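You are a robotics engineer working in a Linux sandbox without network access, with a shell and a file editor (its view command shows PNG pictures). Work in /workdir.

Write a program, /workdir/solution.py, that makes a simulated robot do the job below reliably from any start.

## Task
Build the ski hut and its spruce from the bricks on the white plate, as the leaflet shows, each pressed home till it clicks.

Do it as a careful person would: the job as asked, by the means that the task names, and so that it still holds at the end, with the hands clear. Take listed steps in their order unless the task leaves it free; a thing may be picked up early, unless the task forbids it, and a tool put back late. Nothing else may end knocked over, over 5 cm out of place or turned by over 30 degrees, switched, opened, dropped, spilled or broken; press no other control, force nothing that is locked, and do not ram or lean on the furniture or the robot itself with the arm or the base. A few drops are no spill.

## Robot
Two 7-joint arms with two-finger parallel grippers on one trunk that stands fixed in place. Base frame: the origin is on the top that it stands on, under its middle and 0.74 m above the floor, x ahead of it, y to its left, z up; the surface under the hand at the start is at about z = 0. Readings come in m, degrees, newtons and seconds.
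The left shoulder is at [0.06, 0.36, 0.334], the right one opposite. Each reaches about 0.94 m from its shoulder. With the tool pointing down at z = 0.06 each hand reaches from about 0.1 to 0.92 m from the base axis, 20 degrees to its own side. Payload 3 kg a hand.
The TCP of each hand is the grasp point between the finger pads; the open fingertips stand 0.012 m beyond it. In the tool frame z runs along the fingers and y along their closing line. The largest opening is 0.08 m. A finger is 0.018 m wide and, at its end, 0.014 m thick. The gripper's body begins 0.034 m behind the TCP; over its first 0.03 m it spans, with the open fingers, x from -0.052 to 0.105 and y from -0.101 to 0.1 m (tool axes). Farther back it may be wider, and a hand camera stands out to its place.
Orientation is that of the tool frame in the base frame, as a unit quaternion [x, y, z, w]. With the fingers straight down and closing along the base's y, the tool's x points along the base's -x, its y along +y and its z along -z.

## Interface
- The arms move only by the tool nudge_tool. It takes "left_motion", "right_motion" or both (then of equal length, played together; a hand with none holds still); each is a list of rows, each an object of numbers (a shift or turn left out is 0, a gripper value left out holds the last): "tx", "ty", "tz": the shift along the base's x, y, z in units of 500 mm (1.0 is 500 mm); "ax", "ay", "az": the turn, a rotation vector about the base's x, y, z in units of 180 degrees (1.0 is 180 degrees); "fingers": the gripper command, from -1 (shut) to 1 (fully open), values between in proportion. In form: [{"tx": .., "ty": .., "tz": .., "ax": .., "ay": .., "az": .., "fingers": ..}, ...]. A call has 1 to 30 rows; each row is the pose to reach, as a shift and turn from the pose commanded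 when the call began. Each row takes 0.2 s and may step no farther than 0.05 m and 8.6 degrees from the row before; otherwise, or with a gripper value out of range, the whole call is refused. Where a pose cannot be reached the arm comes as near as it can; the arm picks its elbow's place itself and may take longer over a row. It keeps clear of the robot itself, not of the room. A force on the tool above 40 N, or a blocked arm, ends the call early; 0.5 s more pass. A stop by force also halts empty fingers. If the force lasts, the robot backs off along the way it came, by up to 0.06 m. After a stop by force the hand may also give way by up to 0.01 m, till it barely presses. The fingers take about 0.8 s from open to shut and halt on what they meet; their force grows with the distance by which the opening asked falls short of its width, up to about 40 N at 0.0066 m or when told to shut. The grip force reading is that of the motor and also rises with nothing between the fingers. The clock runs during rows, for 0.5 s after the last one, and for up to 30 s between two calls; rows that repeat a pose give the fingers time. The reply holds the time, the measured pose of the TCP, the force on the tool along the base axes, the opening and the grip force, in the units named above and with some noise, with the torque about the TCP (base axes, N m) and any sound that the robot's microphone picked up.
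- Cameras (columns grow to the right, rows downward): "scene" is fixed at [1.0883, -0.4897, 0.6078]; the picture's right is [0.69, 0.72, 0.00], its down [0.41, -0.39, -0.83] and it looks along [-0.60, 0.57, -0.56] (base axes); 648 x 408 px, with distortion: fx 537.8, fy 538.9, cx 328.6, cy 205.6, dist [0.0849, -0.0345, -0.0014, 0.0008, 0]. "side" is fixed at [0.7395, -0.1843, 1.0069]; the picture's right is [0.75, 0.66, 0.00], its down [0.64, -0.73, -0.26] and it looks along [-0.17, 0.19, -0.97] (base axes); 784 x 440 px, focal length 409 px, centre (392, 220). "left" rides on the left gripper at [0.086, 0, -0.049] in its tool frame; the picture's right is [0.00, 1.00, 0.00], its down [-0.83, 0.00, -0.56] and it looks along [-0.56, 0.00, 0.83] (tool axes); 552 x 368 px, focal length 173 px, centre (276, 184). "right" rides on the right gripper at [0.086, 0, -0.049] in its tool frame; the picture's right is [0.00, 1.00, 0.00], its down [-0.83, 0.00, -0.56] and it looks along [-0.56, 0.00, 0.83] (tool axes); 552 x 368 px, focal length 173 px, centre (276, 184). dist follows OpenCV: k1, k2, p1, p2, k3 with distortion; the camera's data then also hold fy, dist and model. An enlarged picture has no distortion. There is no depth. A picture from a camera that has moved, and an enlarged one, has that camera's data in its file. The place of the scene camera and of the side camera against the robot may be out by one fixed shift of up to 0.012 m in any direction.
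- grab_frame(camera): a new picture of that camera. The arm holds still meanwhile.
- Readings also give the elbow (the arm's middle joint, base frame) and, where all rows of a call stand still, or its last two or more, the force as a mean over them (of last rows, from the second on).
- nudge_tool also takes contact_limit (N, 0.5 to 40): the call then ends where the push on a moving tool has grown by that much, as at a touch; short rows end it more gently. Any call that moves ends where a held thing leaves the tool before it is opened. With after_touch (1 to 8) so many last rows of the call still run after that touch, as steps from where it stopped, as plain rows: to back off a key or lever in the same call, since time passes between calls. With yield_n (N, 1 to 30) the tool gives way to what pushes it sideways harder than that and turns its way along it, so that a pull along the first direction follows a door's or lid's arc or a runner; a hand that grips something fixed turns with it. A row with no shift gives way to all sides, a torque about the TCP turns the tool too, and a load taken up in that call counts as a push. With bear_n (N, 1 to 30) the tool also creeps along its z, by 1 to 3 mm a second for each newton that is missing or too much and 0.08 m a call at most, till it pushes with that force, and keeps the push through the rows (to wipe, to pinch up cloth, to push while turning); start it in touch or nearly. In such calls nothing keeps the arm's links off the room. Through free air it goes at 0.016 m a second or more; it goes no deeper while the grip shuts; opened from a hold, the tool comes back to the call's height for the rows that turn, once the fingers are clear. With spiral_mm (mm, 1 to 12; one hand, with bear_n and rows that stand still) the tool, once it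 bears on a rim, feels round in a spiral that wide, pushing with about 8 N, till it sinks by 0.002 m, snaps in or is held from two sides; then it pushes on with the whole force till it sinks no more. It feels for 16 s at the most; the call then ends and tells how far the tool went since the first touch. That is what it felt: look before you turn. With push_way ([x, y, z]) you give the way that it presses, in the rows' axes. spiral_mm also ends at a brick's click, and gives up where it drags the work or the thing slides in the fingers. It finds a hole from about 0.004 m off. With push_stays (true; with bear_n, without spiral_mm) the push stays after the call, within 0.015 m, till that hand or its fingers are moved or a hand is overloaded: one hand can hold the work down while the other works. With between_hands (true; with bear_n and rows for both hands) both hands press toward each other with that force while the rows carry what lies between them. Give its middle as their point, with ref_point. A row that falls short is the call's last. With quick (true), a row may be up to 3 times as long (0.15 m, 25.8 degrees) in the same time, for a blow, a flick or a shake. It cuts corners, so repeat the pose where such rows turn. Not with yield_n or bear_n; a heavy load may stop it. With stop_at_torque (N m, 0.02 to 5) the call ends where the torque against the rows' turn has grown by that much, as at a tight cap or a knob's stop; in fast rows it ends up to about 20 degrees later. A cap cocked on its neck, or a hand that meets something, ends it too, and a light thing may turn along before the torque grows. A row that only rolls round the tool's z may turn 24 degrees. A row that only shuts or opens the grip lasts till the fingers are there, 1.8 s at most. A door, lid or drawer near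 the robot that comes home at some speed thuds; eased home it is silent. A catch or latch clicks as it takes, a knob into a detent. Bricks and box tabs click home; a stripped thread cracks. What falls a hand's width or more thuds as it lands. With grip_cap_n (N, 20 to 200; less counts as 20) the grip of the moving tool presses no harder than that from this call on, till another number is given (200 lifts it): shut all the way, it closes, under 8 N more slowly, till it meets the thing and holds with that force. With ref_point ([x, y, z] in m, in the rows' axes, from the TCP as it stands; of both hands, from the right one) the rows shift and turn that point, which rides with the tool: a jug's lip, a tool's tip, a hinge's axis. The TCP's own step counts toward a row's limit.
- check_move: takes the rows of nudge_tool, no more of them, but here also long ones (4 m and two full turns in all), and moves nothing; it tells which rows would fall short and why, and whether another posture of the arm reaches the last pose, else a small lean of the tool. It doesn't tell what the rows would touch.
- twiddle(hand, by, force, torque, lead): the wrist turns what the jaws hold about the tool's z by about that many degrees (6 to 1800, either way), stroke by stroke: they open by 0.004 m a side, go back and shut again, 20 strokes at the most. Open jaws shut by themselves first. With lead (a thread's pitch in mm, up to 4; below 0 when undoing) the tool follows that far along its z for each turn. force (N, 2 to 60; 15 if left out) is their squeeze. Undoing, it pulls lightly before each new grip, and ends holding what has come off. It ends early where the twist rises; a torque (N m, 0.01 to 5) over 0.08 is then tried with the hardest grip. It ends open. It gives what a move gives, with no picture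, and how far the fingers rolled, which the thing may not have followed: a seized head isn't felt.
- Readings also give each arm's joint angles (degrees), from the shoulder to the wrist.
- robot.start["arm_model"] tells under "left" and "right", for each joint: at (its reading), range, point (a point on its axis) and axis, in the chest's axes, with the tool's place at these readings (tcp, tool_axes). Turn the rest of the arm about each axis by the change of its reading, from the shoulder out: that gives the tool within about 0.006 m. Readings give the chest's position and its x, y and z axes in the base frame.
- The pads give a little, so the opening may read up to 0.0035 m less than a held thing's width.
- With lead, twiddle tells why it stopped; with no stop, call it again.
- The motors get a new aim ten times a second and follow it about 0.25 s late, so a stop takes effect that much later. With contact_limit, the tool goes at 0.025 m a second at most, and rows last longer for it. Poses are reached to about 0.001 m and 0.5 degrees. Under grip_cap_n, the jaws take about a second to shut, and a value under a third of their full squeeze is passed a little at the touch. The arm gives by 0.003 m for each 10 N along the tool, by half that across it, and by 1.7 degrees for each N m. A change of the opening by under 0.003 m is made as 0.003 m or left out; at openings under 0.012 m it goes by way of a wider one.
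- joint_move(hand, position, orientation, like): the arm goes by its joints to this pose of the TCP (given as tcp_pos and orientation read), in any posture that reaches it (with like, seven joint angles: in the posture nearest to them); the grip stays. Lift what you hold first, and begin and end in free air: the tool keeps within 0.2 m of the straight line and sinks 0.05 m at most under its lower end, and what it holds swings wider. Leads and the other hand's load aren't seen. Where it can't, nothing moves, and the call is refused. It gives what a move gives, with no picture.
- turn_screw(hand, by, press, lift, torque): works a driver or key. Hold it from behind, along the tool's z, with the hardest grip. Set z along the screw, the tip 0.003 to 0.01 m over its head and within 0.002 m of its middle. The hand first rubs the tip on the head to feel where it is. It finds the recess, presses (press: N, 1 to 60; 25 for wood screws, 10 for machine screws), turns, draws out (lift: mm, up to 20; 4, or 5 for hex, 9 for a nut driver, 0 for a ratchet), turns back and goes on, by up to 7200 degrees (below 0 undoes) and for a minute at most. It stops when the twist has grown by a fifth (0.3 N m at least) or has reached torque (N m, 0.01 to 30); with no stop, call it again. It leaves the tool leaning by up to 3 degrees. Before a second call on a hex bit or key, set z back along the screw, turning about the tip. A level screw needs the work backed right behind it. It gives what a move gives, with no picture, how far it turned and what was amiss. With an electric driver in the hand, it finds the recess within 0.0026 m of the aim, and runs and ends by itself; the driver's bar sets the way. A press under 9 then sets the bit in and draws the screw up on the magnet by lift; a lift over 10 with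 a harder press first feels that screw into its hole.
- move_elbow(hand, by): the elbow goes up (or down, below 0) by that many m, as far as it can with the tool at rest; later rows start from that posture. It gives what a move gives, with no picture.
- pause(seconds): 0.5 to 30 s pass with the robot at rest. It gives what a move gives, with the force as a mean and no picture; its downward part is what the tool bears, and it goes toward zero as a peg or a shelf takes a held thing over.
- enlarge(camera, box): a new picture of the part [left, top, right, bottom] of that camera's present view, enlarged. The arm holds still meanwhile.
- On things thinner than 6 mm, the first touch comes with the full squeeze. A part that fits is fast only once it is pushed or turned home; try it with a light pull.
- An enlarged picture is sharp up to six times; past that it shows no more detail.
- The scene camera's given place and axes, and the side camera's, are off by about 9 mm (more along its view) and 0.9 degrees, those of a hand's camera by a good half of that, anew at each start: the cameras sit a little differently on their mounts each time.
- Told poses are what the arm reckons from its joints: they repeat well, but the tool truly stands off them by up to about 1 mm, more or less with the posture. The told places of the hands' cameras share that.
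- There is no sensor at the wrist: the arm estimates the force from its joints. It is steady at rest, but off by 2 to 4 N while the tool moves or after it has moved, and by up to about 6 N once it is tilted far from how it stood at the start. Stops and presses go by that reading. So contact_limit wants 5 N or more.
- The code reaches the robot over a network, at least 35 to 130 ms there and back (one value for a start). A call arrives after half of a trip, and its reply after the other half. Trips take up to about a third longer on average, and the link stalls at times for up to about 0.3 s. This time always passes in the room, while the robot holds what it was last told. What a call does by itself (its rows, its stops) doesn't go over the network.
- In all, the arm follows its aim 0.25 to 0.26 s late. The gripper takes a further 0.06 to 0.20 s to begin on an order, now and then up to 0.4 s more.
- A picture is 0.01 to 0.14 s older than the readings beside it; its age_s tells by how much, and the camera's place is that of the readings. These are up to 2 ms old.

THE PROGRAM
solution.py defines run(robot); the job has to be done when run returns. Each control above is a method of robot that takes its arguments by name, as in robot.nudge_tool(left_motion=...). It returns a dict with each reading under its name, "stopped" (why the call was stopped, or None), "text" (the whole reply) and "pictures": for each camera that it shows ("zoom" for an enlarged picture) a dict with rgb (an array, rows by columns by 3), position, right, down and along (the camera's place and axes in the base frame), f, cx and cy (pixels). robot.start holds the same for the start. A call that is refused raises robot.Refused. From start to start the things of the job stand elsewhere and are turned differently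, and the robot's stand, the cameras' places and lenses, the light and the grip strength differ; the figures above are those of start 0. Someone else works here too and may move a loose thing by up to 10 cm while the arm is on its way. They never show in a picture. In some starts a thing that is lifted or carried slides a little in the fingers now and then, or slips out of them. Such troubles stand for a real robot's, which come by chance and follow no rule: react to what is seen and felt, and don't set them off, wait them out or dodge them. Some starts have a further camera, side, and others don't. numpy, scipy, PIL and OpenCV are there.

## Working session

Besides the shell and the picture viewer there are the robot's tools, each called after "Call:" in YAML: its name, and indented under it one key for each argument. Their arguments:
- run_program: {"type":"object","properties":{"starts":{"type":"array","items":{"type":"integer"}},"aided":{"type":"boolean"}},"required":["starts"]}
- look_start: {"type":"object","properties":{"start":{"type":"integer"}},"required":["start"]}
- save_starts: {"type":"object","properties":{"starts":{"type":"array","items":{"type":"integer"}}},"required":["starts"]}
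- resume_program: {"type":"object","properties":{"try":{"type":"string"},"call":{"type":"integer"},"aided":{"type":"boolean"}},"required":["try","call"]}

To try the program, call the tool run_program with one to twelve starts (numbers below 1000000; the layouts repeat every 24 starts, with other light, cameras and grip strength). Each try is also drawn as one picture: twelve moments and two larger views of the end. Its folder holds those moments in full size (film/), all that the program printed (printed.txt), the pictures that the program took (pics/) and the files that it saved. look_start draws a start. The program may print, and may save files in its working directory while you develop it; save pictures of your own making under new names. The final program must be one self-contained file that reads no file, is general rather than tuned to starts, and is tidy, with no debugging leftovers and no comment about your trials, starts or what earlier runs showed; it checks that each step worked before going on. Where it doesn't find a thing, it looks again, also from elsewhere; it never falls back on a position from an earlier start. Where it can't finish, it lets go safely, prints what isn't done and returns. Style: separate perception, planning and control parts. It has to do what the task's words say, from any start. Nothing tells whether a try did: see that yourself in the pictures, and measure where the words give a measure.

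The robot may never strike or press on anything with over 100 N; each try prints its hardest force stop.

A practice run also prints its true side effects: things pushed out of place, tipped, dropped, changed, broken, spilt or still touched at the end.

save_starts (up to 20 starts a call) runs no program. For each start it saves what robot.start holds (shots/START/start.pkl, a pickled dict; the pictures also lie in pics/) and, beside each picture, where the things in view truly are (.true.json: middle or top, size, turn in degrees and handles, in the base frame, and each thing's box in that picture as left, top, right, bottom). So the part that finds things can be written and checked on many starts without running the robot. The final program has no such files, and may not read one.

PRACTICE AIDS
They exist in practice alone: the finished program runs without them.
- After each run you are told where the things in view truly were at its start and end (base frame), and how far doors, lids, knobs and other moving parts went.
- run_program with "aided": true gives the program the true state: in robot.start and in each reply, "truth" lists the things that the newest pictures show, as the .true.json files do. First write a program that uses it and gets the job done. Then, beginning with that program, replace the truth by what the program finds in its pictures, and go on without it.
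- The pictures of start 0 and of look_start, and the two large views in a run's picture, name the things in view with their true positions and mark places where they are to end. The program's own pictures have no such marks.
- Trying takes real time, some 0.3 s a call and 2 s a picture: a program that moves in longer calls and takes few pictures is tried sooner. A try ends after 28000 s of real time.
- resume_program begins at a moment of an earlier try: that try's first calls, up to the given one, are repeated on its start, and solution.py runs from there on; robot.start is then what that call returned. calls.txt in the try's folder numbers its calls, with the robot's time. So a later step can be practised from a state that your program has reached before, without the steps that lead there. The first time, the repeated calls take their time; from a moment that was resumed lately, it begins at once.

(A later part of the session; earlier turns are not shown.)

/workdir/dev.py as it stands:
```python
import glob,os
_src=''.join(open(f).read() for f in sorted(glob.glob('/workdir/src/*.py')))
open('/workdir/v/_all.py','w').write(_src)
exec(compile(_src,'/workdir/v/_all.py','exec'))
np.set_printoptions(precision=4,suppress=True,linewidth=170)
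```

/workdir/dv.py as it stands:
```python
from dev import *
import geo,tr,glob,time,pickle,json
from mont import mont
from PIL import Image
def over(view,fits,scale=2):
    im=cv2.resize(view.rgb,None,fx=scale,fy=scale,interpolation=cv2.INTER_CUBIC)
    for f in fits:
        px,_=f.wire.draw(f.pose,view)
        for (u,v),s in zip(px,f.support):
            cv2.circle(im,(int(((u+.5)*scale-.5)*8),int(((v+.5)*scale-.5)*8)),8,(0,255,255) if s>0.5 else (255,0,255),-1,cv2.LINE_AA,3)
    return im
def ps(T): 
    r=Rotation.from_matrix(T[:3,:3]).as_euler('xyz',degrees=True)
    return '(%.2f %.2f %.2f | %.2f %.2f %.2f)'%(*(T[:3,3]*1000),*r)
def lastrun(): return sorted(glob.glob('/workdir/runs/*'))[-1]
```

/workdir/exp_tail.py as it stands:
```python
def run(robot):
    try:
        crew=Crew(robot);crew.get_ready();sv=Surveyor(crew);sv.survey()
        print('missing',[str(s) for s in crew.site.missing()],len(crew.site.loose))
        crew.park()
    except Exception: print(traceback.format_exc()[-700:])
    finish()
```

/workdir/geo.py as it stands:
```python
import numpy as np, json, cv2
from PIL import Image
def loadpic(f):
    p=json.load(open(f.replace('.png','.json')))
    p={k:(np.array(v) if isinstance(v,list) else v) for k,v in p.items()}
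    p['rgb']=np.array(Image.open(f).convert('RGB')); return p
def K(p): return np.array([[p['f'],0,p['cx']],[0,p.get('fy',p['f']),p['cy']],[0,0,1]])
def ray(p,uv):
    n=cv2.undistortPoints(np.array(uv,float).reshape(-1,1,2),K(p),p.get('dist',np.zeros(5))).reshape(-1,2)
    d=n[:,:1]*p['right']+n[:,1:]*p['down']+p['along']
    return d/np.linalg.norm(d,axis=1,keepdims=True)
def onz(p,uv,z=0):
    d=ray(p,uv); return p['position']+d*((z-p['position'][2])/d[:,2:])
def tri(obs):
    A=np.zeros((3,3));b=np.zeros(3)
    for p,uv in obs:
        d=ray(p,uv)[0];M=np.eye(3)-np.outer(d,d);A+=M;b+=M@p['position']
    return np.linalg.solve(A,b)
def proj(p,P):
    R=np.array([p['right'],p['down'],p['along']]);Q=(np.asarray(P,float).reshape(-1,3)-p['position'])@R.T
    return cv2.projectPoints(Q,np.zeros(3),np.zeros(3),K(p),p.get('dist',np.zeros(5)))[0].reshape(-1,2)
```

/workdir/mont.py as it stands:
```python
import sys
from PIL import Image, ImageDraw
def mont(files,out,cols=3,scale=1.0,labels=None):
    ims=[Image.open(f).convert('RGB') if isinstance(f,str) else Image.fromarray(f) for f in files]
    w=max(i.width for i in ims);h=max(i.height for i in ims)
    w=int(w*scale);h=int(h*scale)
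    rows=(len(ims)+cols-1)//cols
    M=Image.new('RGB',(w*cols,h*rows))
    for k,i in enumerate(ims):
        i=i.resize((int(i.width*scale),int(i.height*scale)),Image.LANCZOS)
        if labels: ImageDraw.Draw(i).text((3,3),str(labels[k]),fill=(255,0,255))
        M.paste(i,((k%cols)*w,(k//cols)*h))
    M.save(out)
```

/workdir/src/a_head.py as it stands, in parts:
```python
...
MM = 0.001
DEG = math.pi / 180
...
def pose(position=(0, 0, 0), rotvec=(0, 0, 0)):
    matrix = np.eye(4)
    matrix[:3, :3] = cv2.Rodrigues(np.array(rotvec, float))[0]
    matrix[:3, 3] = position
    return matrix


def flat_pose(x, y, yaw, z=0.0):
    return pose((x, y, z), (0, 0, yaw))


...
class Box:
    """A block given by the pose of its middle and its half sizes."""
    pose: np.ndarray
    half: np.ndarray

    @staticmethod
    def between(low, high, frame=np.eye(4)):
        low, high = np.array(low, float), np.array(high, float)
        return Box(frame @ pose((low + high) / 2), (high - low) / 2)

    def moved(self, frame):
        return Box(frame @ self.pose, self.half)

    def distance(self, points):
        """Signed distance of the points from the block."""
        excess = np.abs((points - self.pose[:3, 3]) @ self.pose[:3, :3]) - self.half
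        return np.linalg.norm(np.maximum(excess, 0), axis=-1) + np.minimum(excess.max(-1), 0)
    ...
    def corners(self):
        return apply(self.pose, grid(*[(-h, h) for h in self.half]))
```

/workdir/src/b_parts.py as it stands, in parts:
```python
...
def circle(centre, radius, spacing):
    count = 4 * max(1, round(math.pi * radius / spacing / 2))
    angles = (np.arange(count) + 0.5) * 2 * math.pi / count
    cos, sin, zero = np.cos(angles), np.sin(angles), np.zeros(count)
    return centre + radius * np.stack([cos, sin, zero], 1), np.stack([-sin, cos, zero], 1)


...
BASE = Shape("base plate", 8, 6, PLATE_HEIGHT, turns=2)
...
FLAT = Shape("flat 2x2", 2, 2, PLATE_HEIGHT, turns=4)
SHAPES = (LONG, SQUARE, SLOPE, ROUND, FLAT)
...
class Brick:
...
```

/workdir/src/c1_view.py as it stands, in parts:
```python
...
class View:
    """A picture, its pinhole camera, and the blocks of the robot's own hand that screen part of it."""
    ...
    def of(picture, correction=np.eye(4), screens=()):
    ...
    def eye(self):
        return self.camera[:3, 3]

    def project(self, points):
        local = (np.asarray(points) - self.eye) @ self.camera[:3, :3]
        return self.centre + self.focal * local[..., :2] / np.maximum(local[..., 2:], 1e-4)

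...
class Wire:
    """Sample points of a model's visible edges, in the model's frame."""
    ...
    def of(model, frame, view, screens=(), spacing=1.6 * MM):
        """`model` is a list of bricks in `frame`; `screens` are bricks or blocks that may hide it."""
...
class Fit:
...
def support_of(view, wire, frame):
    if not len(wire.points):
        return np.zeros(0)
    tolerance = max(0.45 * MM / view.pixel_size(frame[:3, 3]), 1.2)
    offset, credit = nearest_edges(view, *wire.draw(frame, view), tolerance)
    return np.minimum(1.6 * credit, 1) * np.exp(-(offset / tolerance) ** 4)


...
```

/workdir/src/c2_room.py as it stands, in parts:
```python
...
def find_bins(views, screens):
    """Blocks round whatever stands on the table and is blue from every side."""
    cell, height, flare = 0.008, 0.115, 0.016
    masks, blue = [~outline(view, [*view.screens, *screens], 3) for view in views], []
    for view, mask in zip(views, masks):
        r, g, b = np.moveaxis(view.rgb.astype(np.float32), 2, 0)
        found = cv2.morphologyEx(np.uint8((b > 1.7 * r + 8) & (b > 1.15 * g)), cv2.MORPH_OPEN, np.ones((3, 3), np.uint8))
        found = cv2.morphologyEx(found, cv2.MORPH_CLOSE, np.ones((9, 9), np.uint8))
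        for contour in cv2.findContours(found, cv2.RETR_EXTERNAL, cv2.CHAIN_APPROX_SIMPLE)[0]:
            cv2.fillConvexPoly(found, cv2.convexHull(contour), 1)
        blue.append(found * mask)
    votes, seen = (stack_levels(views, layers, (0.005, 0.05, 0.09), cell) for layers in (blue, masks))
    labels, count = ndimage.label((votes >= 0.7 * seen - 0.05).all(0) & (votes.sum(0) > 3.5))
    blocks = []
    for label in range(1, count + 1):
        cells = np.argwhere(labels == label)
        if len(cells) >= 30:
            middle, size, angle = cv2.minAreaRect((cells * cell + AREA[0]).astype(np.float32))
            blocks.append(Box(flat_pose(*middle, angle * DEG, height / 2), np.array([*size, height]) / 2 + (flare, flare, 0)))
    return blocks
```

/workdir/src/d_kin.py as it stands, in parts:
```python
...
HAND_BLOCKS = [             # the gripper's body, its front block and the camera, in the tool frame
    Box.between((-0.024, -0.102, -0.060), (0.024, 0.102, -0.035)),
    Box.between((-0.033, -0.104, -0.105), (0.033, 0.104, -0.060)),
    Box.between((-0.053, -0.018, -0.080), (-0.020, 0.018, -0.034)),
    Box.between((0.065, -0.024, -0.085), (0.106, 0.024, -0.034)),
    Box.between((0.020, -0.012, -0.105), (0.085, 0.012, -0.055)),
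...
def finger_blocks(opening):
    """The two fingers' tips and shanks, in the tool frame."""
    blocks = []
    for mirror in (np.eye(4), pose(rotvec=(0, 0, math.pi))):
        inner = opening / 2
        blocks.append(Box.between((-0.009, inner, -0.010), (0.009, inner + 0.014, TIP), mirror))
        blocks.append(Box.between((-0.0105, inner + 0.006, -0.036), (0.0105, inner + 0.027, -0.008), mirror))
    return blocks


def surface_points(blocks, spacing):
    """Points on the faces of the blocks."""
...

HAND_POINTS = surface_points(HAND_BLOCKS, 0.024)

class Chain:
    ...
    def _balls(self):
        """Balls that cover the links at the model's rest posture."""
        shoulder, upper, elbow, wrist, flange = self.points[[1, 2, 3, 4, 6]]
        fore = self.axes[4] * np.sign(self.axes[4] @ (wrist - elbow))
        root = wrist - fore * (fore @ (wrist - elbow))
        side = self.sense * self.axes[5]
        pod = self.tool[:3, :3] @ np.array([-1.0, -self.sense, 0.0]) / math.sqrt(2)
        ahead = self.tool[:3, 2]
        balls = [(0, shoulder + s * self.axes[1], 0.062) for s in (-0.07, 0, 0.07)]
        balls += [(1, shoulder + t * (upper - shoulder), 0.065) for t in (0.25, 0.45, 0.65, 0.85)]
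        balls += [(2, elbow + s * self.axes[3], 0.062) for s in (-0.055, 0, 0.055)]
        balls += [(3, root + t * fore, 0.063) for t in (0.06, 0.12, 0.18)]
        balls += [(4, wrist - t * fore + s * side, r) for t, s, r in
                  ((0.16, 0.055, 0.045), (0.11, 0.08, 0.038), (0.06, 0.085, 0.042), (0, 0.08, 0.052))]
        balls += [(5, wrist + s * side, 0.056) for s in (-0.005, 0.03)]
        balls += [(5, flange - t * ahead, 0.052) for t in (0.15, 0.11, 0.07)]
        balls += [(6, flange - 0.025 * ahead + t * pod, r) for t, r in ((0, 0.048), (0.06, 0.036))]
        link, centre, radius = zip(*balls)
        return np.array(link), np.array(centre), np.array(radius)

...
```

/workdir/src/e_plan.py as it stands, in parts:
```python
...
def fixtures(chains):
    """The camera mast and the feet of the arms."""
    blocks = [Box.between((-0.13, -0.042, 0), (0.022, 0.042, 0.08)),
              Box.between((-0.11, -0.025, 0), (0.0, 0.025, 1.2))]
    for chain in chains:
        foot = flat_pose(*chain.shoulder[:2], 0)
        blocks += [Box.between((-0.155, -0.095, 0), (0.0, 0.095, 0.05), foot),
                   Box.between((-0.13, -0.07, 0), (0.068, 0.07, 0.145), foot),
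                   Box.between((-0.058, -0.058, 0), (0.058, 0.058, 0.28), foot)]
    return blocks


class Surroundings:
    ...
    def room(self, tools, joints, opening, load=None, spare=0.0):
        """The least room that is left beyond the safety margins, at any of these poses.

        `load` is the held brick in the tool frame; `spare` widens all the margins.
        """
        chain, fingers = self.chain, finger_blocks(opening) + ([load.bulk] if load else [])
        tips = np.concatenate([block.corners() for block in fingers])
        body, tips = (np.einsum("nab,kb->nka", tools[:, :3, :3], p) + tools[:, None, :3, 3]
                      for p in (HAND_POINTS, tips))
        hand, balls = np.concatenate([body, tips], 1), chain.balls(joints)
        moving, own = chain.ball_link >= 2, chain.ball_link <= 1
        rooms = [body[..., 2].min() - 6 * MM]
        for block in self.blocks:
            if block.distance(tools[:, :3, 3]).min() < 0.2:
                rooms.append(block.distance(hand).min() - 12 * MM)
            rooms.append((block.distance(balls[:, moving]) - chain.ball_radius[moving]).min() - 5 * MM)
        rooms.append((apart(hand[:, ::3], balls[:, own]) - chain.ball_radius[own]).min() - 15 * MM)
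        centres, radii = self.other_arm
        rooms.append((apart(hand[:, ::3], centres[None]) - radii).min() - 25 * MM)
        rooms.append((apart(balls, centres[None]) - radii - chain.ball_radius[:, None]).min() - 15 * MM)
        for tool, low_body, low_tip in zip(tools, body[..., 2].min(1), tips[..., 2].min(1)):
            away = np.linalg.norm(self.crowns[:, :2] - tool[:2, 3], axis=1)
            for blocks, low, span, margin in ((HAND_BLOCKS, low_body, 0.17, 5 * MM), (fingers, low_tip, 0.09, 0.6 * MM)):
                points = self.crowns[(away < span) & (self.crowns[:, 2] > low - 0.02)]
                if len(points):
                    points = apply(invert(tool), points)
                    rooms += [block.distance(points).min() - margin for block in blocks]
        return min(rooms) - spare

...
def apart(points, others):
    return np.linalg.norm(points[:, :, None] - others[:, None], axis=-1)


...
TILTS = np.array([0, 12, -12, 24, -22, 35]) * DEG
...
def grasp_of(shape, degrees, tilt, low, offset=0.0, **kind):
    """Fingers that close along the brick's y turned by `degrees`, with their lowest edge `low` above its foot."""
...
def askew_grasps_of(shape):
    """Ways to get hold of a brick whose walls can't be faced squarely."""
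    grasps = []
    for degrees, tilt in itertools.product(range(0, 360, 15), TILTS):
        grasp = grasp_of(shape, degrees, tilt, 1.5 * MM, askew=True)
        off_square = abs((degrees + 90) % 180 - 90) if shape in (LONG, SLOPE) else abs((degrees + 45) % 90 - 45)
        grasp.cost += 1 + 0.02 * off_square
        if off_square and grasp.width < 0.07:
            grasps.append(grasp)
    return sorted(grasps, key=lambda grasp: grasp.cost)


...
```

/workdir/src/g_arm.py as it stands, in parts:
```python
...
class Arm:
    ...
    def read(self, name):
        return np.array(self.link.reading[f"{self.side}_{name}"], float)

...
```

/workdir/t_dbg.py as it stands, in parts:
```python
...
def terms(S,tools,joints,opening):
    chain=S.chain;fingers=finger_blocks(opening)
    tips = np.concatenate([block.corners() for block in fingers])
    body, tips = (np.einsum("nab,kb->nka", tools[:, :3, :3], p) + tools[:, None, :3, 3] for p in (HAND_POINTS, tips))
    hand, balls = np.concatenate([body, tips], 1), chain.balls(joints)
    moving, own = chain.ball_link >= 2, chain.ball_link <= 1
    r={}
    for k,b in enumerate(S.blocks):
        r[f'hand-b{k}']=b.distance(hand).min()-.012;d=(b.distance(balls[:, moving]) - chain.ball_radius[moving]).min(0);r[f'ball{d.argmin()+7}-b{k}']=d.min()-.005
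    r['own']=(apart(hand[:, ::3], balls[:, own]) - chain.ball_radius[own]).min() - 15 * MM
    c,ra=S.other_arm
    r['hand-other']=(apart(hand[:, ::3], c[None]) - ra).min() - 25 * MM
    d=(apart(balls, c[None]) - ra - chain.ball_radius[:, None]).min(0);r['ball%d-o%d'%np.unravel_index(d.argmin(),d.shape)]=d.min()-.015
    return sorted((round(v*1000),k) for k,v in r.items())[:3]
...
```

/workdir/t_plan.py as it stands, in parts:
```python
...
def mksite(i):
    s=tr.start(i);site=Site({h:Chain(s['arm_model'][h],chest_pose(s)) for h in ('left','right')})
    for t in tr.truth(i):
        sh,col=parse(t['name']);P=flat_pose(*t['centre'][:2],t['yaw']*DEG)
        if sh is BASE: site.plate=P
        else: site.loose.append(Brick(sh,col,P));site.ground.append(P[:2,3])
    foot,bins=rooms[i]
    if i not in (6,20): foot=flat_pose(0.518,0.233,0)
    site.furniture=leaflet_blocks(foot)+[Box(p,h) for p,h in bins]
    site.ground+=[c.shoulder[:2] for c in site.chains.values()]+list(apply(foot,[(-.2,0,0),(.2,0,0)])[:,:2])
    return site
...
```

```bash
cd /workdir && cat >> dv.py <<'EOF'
SH={s.name:s for s in (BASE,)+SHAPES}
def unm(m): return [Box(p,c) if n=='box' else Brick(SH[n],c,p) for n,c,p in m]
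class Log:
    def __init__(s,run):
        if not run.startswith(('runs','/')): run=sorted(glob.glob(f'/workdir/runs/{run}*'))[0]
        s.d=pickle.load(open(run+'/log.pkl','rb'));s.views=s.d['views'];s.fits=s.d['fits'];s.site=s.d.get('site')
    def view(s,k):
        e=s.views[k];v=View(cv2.imdecode(e['jpg'],1),e['camera'],e['focal'],e['centre'],[b.moved(e['tool']) for b in finger_blocks(e['opening'])+HAND_BLOCKS[:1]]);v.index=k;return v
    def overlay(s,k,scale=1.5):
        v=s.view(k);fs=[]
        for f in s.fits:
            if f['view']==k and f['pose'] is not None:
                w=Wire.of(unm(f['model']),f['pose'],v,unm(f.get('screens',[])));fs.append(Fit(f['pose'],w,support_of(v,w,f['pose'])))
        return over(v,fs,scale)
def drawbox(im,v,b,c=(255,0,255),s=1,o=(0,0)):
    P=b.corners()
    for a in range(8):
        for k in (1,2,4):
            if not a&k:
                L=np.linspace(P[a],P[a|k],20);L=L[(L-v.eye)@v.camera[:3,2]>0.02]
                if len(L)>1: cv2.polylines(im,[np.rint((v.project(L)+.5-o)*s-.5).clip(-5000,5000).astype(np.int32)],False,c,1,cv2.LINE_AA)
EOF
cat > t_ov.py <<'EOF'
from dv import *
L=Log('009_start15');ims=[]
wide=[k for k,e in enumerate(L.views) if e['focal']<200];print(wide)
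for k,tgt,half in ((31,(0.06,0.36,0.1),70),(38,(0.06,-0.36,0.1),70),(12,(0.85,0.3,0.05),90),(37 if 37 in wide else 12,(0.85,0.3,0.05),90),(31,(0.3,0.33,0.1),70),(38,(0.2,0.33,0.1),90)):
    if k not in wide: continue
    v=L.view(k);c=np.clip(v.project(np.array(tgt)),half,v.size-half).astype(int);o=c-half;s=540/(2*half)
    im=cv2.resize(v.rgb[o[1]:o[1]+2*half,o[0]:o[0]+2*half],None,fx=s,fy=s,interpolation=cv2.INTER_CUBIC)
    for b in unm(L.site['furniture']): drawbox(im,v,b,s=s,o=o)
    for y in (0.36,-0.36):
        for z,r in ((0,0.072),(0.05,0.068),(0.14,0.056),(0.25,0.056)):
            P=circle((0.06,y,z),r,0.005)[0]
            if ((P-v.eye)@v.camera[:3,2]).min()>0.02: cv2.polylines(im,[np.rint((v.project(P)+.5-o)*s-.5).astype(np.int32)],True,(0,255,255),1,cv2.LINE_AA)
        drawbox(im,v,Box.between((-0.095,y-0.095,0),(0.06,y+0.095,0.0001)),(255,255,0),s,o)
    ims.append(im)
mont(ims,'v/a.png',3)
EOF
python t_ov.py
```

```text
[0, 2, 4, 6, 12, 31, 37, 38]
```

View /workdir/v/a.png

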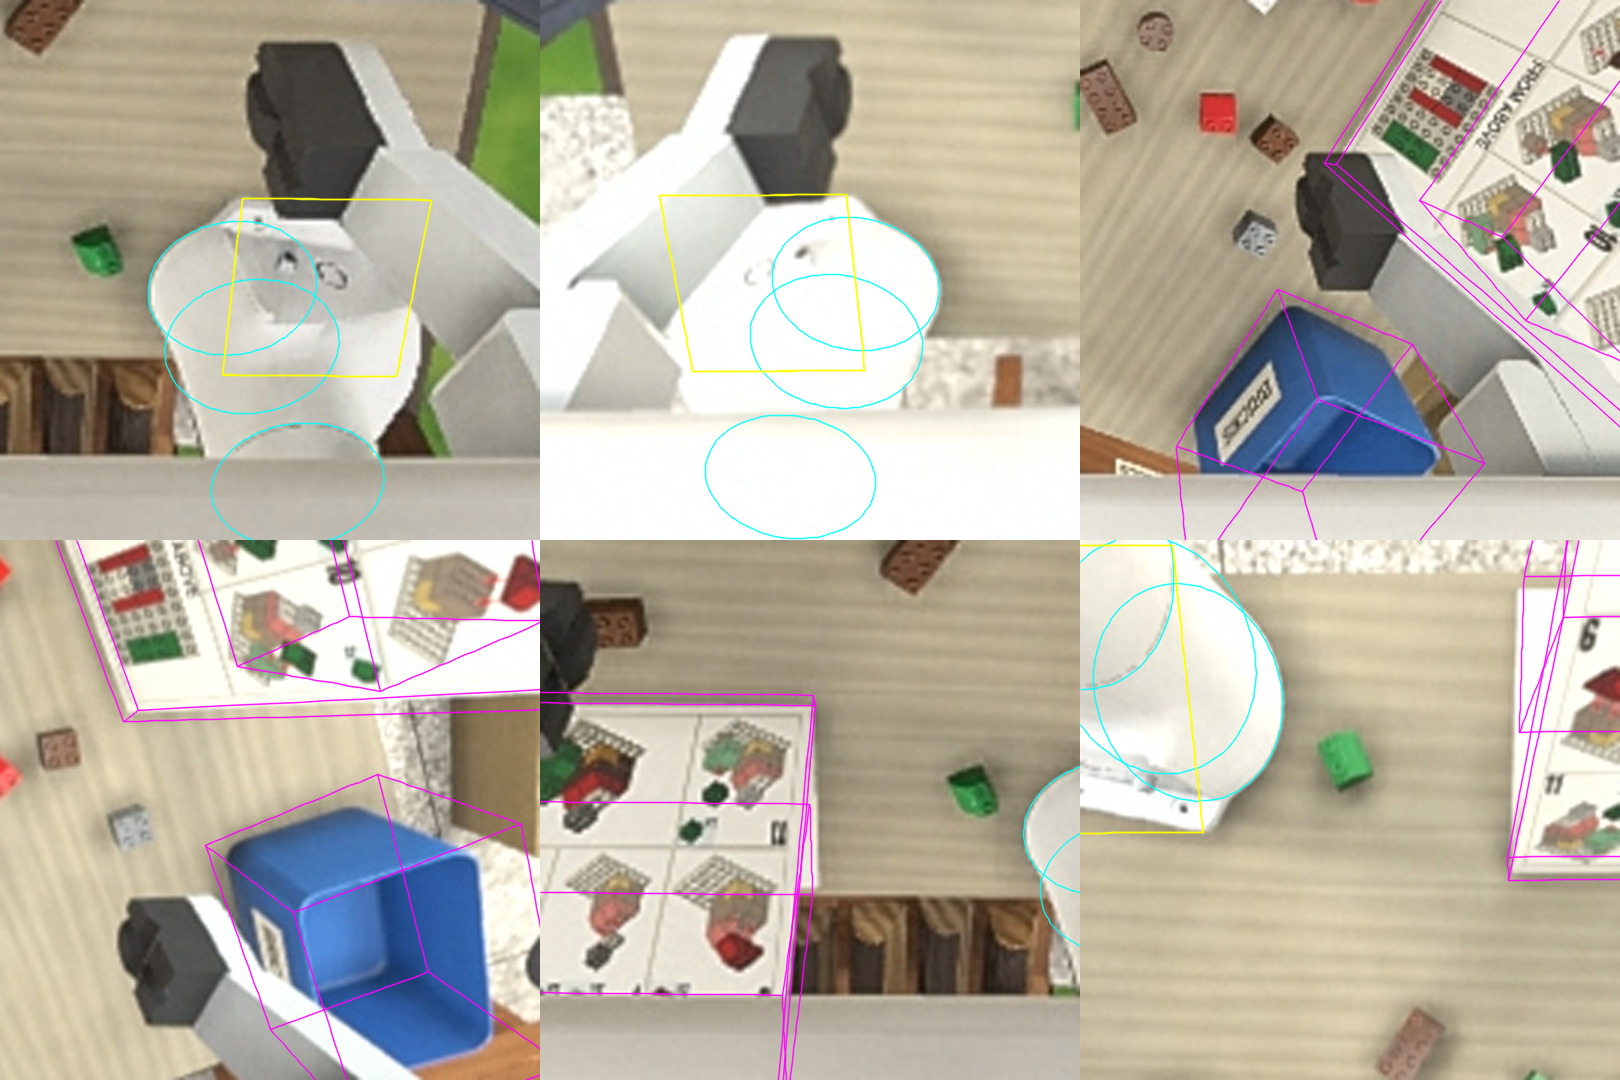

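```bash
cd /workdir && python - <<'EOF'
s=open('src/a_head.py').read()
s=s.rstrip('\n')+'''


class Post(Box):
    """The upright cylinder that fills a block."""

    def distance(self, points):
        local = points - self.pose[:3, 3]
        excess = np.stack([np.hypot(local[..., 0], local[..., 1]), np.abs(local[..., 2])], -1) - self.half[1:]
        return np.linalg.norm(np.maximum(excess, 0), axis=-1) + np.minimum(excess.max(-1), 0)


'''
s=s.replace('''    @staticmethod
    def between(low, high, frame=np.eye(4)):
        low, high = np.array(low, float), np.array(high, float)
        return Box(frame''','''    @classmethod
    def between(cls, low, high, frame=np.eye(4)):
        low, high = np.array(low, float), np.array(high, float)
        return cls(frame''')
open('src/a_head.py','w').write(s)
s=open('src/e_plan.py').read()
a=s.index('    blocks = [Box.between((-0.13');b=s.index('    return blocks')
s=s[:a]+'''    blocks = [Post.between((-0.062, -0.042, 0), (0.022, 0.042, 0.08)),
              Box.between((-0.13, -0.03, 0), (0.0, 0.03, 0.09)),
              Box.between((-0.11, -0.025, 0), (-0.01, 0.025, 1.2))]
    for chain in chains:
        foot = flat_pose(*chain.shoulder[:2], 0)
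        blocks += [Box.between((-0.155, -0.096, 0), (0.0, 0.096, 0.025), foot),
                   Box.between((-0.155, -0.075, 0), (-0.01, 0.075, 0.14), foot)]
        blocks += [Post.between((-r, -r, 0), (r, r, top), foot) for r, top in ((0.072, 0.04), (0.066, 0.1), (0.059, 0.25))]
'''+s[b:]
s=s.replace("block.distance(hand).min() - 12 * MM","block.distance(hand).min() - 7 * MM").replace("hand[:, ::3]","hand[:, ::5]")
s=s.replace("(apart(hand[:, ::5], centres[None]) - radii).min() - 25 * MM","(apart(hand[:, ::5], centres[None]) - radii).min() - 15 * MM")
s=s.replace("chain.ball_radius[:, None]).min() - 15 * MM","chain.ball_radius[:, None]).min() - 8 * MM")
s=s.replace("for degrees, tilt in itertools.product(range(0, 360, 15), TILTS):\n        grasp = grasp_of(shape, degrees, tilt, 1.5 * MM, askew=True)","for degrees, tilt in itertools.product(range(0, 360, 10), [*TILTS, 44 * DEG]):\n        grasp = grasp_of(shape, degrees, tilt, 1.5 * MM if tilt < 40 * DEG else 5 * MM, askew=True)")
s=s.replace("        if off_square and grasp.width < 0.07:","        if grasp.width < 0.072 and (shape is not FLAT or tilt < 40 * DEG):")
open('src/e_plan.py','w').write(s)
s=open('src/d_kin.py').read()
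s=s.replace("surface_points(HAND_BLOCKS, 0.024)","surface_points(HAND_BLOCKS, 0.018)")
s=s.replace("for s in (-0.07, 0, 0.07)]\n","for s in (-0.07, 0, 0.07)]\n        balls += [(0, shoulder + s * self.axes[1] - (0, 0, 0.07), 0.056) for s in (-0.035, 0.035)]\n")
open('src/d_kin.py','w').write(s)
s=open('src/c2_room.py').read()
s=s.replace("0.008, 0.115, 0.016","0.008, 0.115, 0.009")
open('src/c2_room.py','w').write(s)
s=open('t_plan.py').read()
s=s.replace("foot=flat_pose(0.518,0.233,0)","foot=flat_pose(0.523,0.236,0);bins=[(flat_pose(1.01,0.34,0,0.0575),np.array([0.113,0.077,0.0575]))]")
open('t_plan.py','w').write(s)
s=open('t_dbg.py').read()
s=s.replace("-.012","-.007").replace("+7}","+9}").replace("25 * MM","15 * MM").replace("d.min()-.015","d.min()-.008")
open('t_dbg.py','w').write(s)
EOF
OMP_NUM_THREADS=1 python t_dbg.py
```

```text
3 green 2x4 225 274
    (12, 'right', -118, 35, [(12, 'hand-b6'), (15, 'hand-b5'), (19, 'hand-b7')])
    (9, 'right', 62, -12, [(9, 'hand-b6'), (13, 'hand-b5'), (14, 'ball21-o0')])
4 green slope 167 262
    (9, 'right', 109, -12, [(9, 'ball21-o0'), (15, 'ball11-b2'), (24, 'hand-b13')])
    (8, 'right', -101, 35, [(9, 'ball11-b2'), (10, 'hand-b6'), (11, 'hand-b4')])
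5 green slope 213 281
    (1, 'right', -110, 35, [(1, 'hand-b6'), (5, 'hand-b5'), (7, 'ball11-b2')])
    (-3, 'right', -100, 35, [(-3, 'hand-b13'), (11, 'hand-b6'), (15, 'hand-b5')])
12 red slope 192 303
    (-9, 'right', -21, 35, [(-9, 'hand-b14'), (-7, 'ball23-b13'), (-1, 'hand-b13')])
    (-12, 'right', 99, -12, [(-12, 'ball18-o0'), (-12, 'hand-b6'), (-5, 'hand-b7')])
15 green slope 179 314
    (-9, 'right', -25, 35, [(-9, 'ball18-o0'), (-2, 'hand-b6'), (-2, 'hand-b7')])
    (-11, 'right', -25, 44, [(-11, 'ball23-b13'), (-9, 'hand-b14'), (1, 'hand-b13')])
19 red slope 149 264
    (3, 'right', -99, 35, [(3, 'hand-b4'), (4, 'ball11-b2'), (9, 'hand-b6')])
    (2, 'right', -9, 44, [(12, 'ball23-b13'), (13, 'hand-b7'), (15, 'ball18-o0')])
20 brown 2x4 55 -236
    (-2, 'left', -76, -22, [(-2, 'hand-b8'), (3, 'ball18-b2'), (5, 'hand-b9')])
    (-10, 'left', 114, 44, [(-10, 'hand-b8'), (-9, 'ball21-b2'), (-5, 'hand-b9')])
10 brown 2x2 783 246
    (0, 'left', 166, -12, [(0, 'hand-b13'), (13, 'hand-b15'), (36, 'ball19-b13')])
    (0, 'left', 146, -12, [(0, 'hand-b13'), (3, 'hand-b15'), (42, 'ball25-b13')])
15 grey 2x2 834 196
    (29, 'left', 175, 12, [(29, 'hand-b15'), (41, 'hand-b13'), (44, 'ball19-b13')])
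    (24, 'left', -175, 12, [(25, 'hand-b13'), (28, 'hand-b15'), (46, 'ball19-b13')])
23 brown 2x2 796 233
    (10, 'left', 172, -12, [(10, 'ball11-b13'), (12, 'hand-b13'), (13, 'hand-b15')])
    (9, 'left', 162, -12, [(9, 'hand-b15'), (16, 'ball11-b13'), (16, 'hand-b13')])
```

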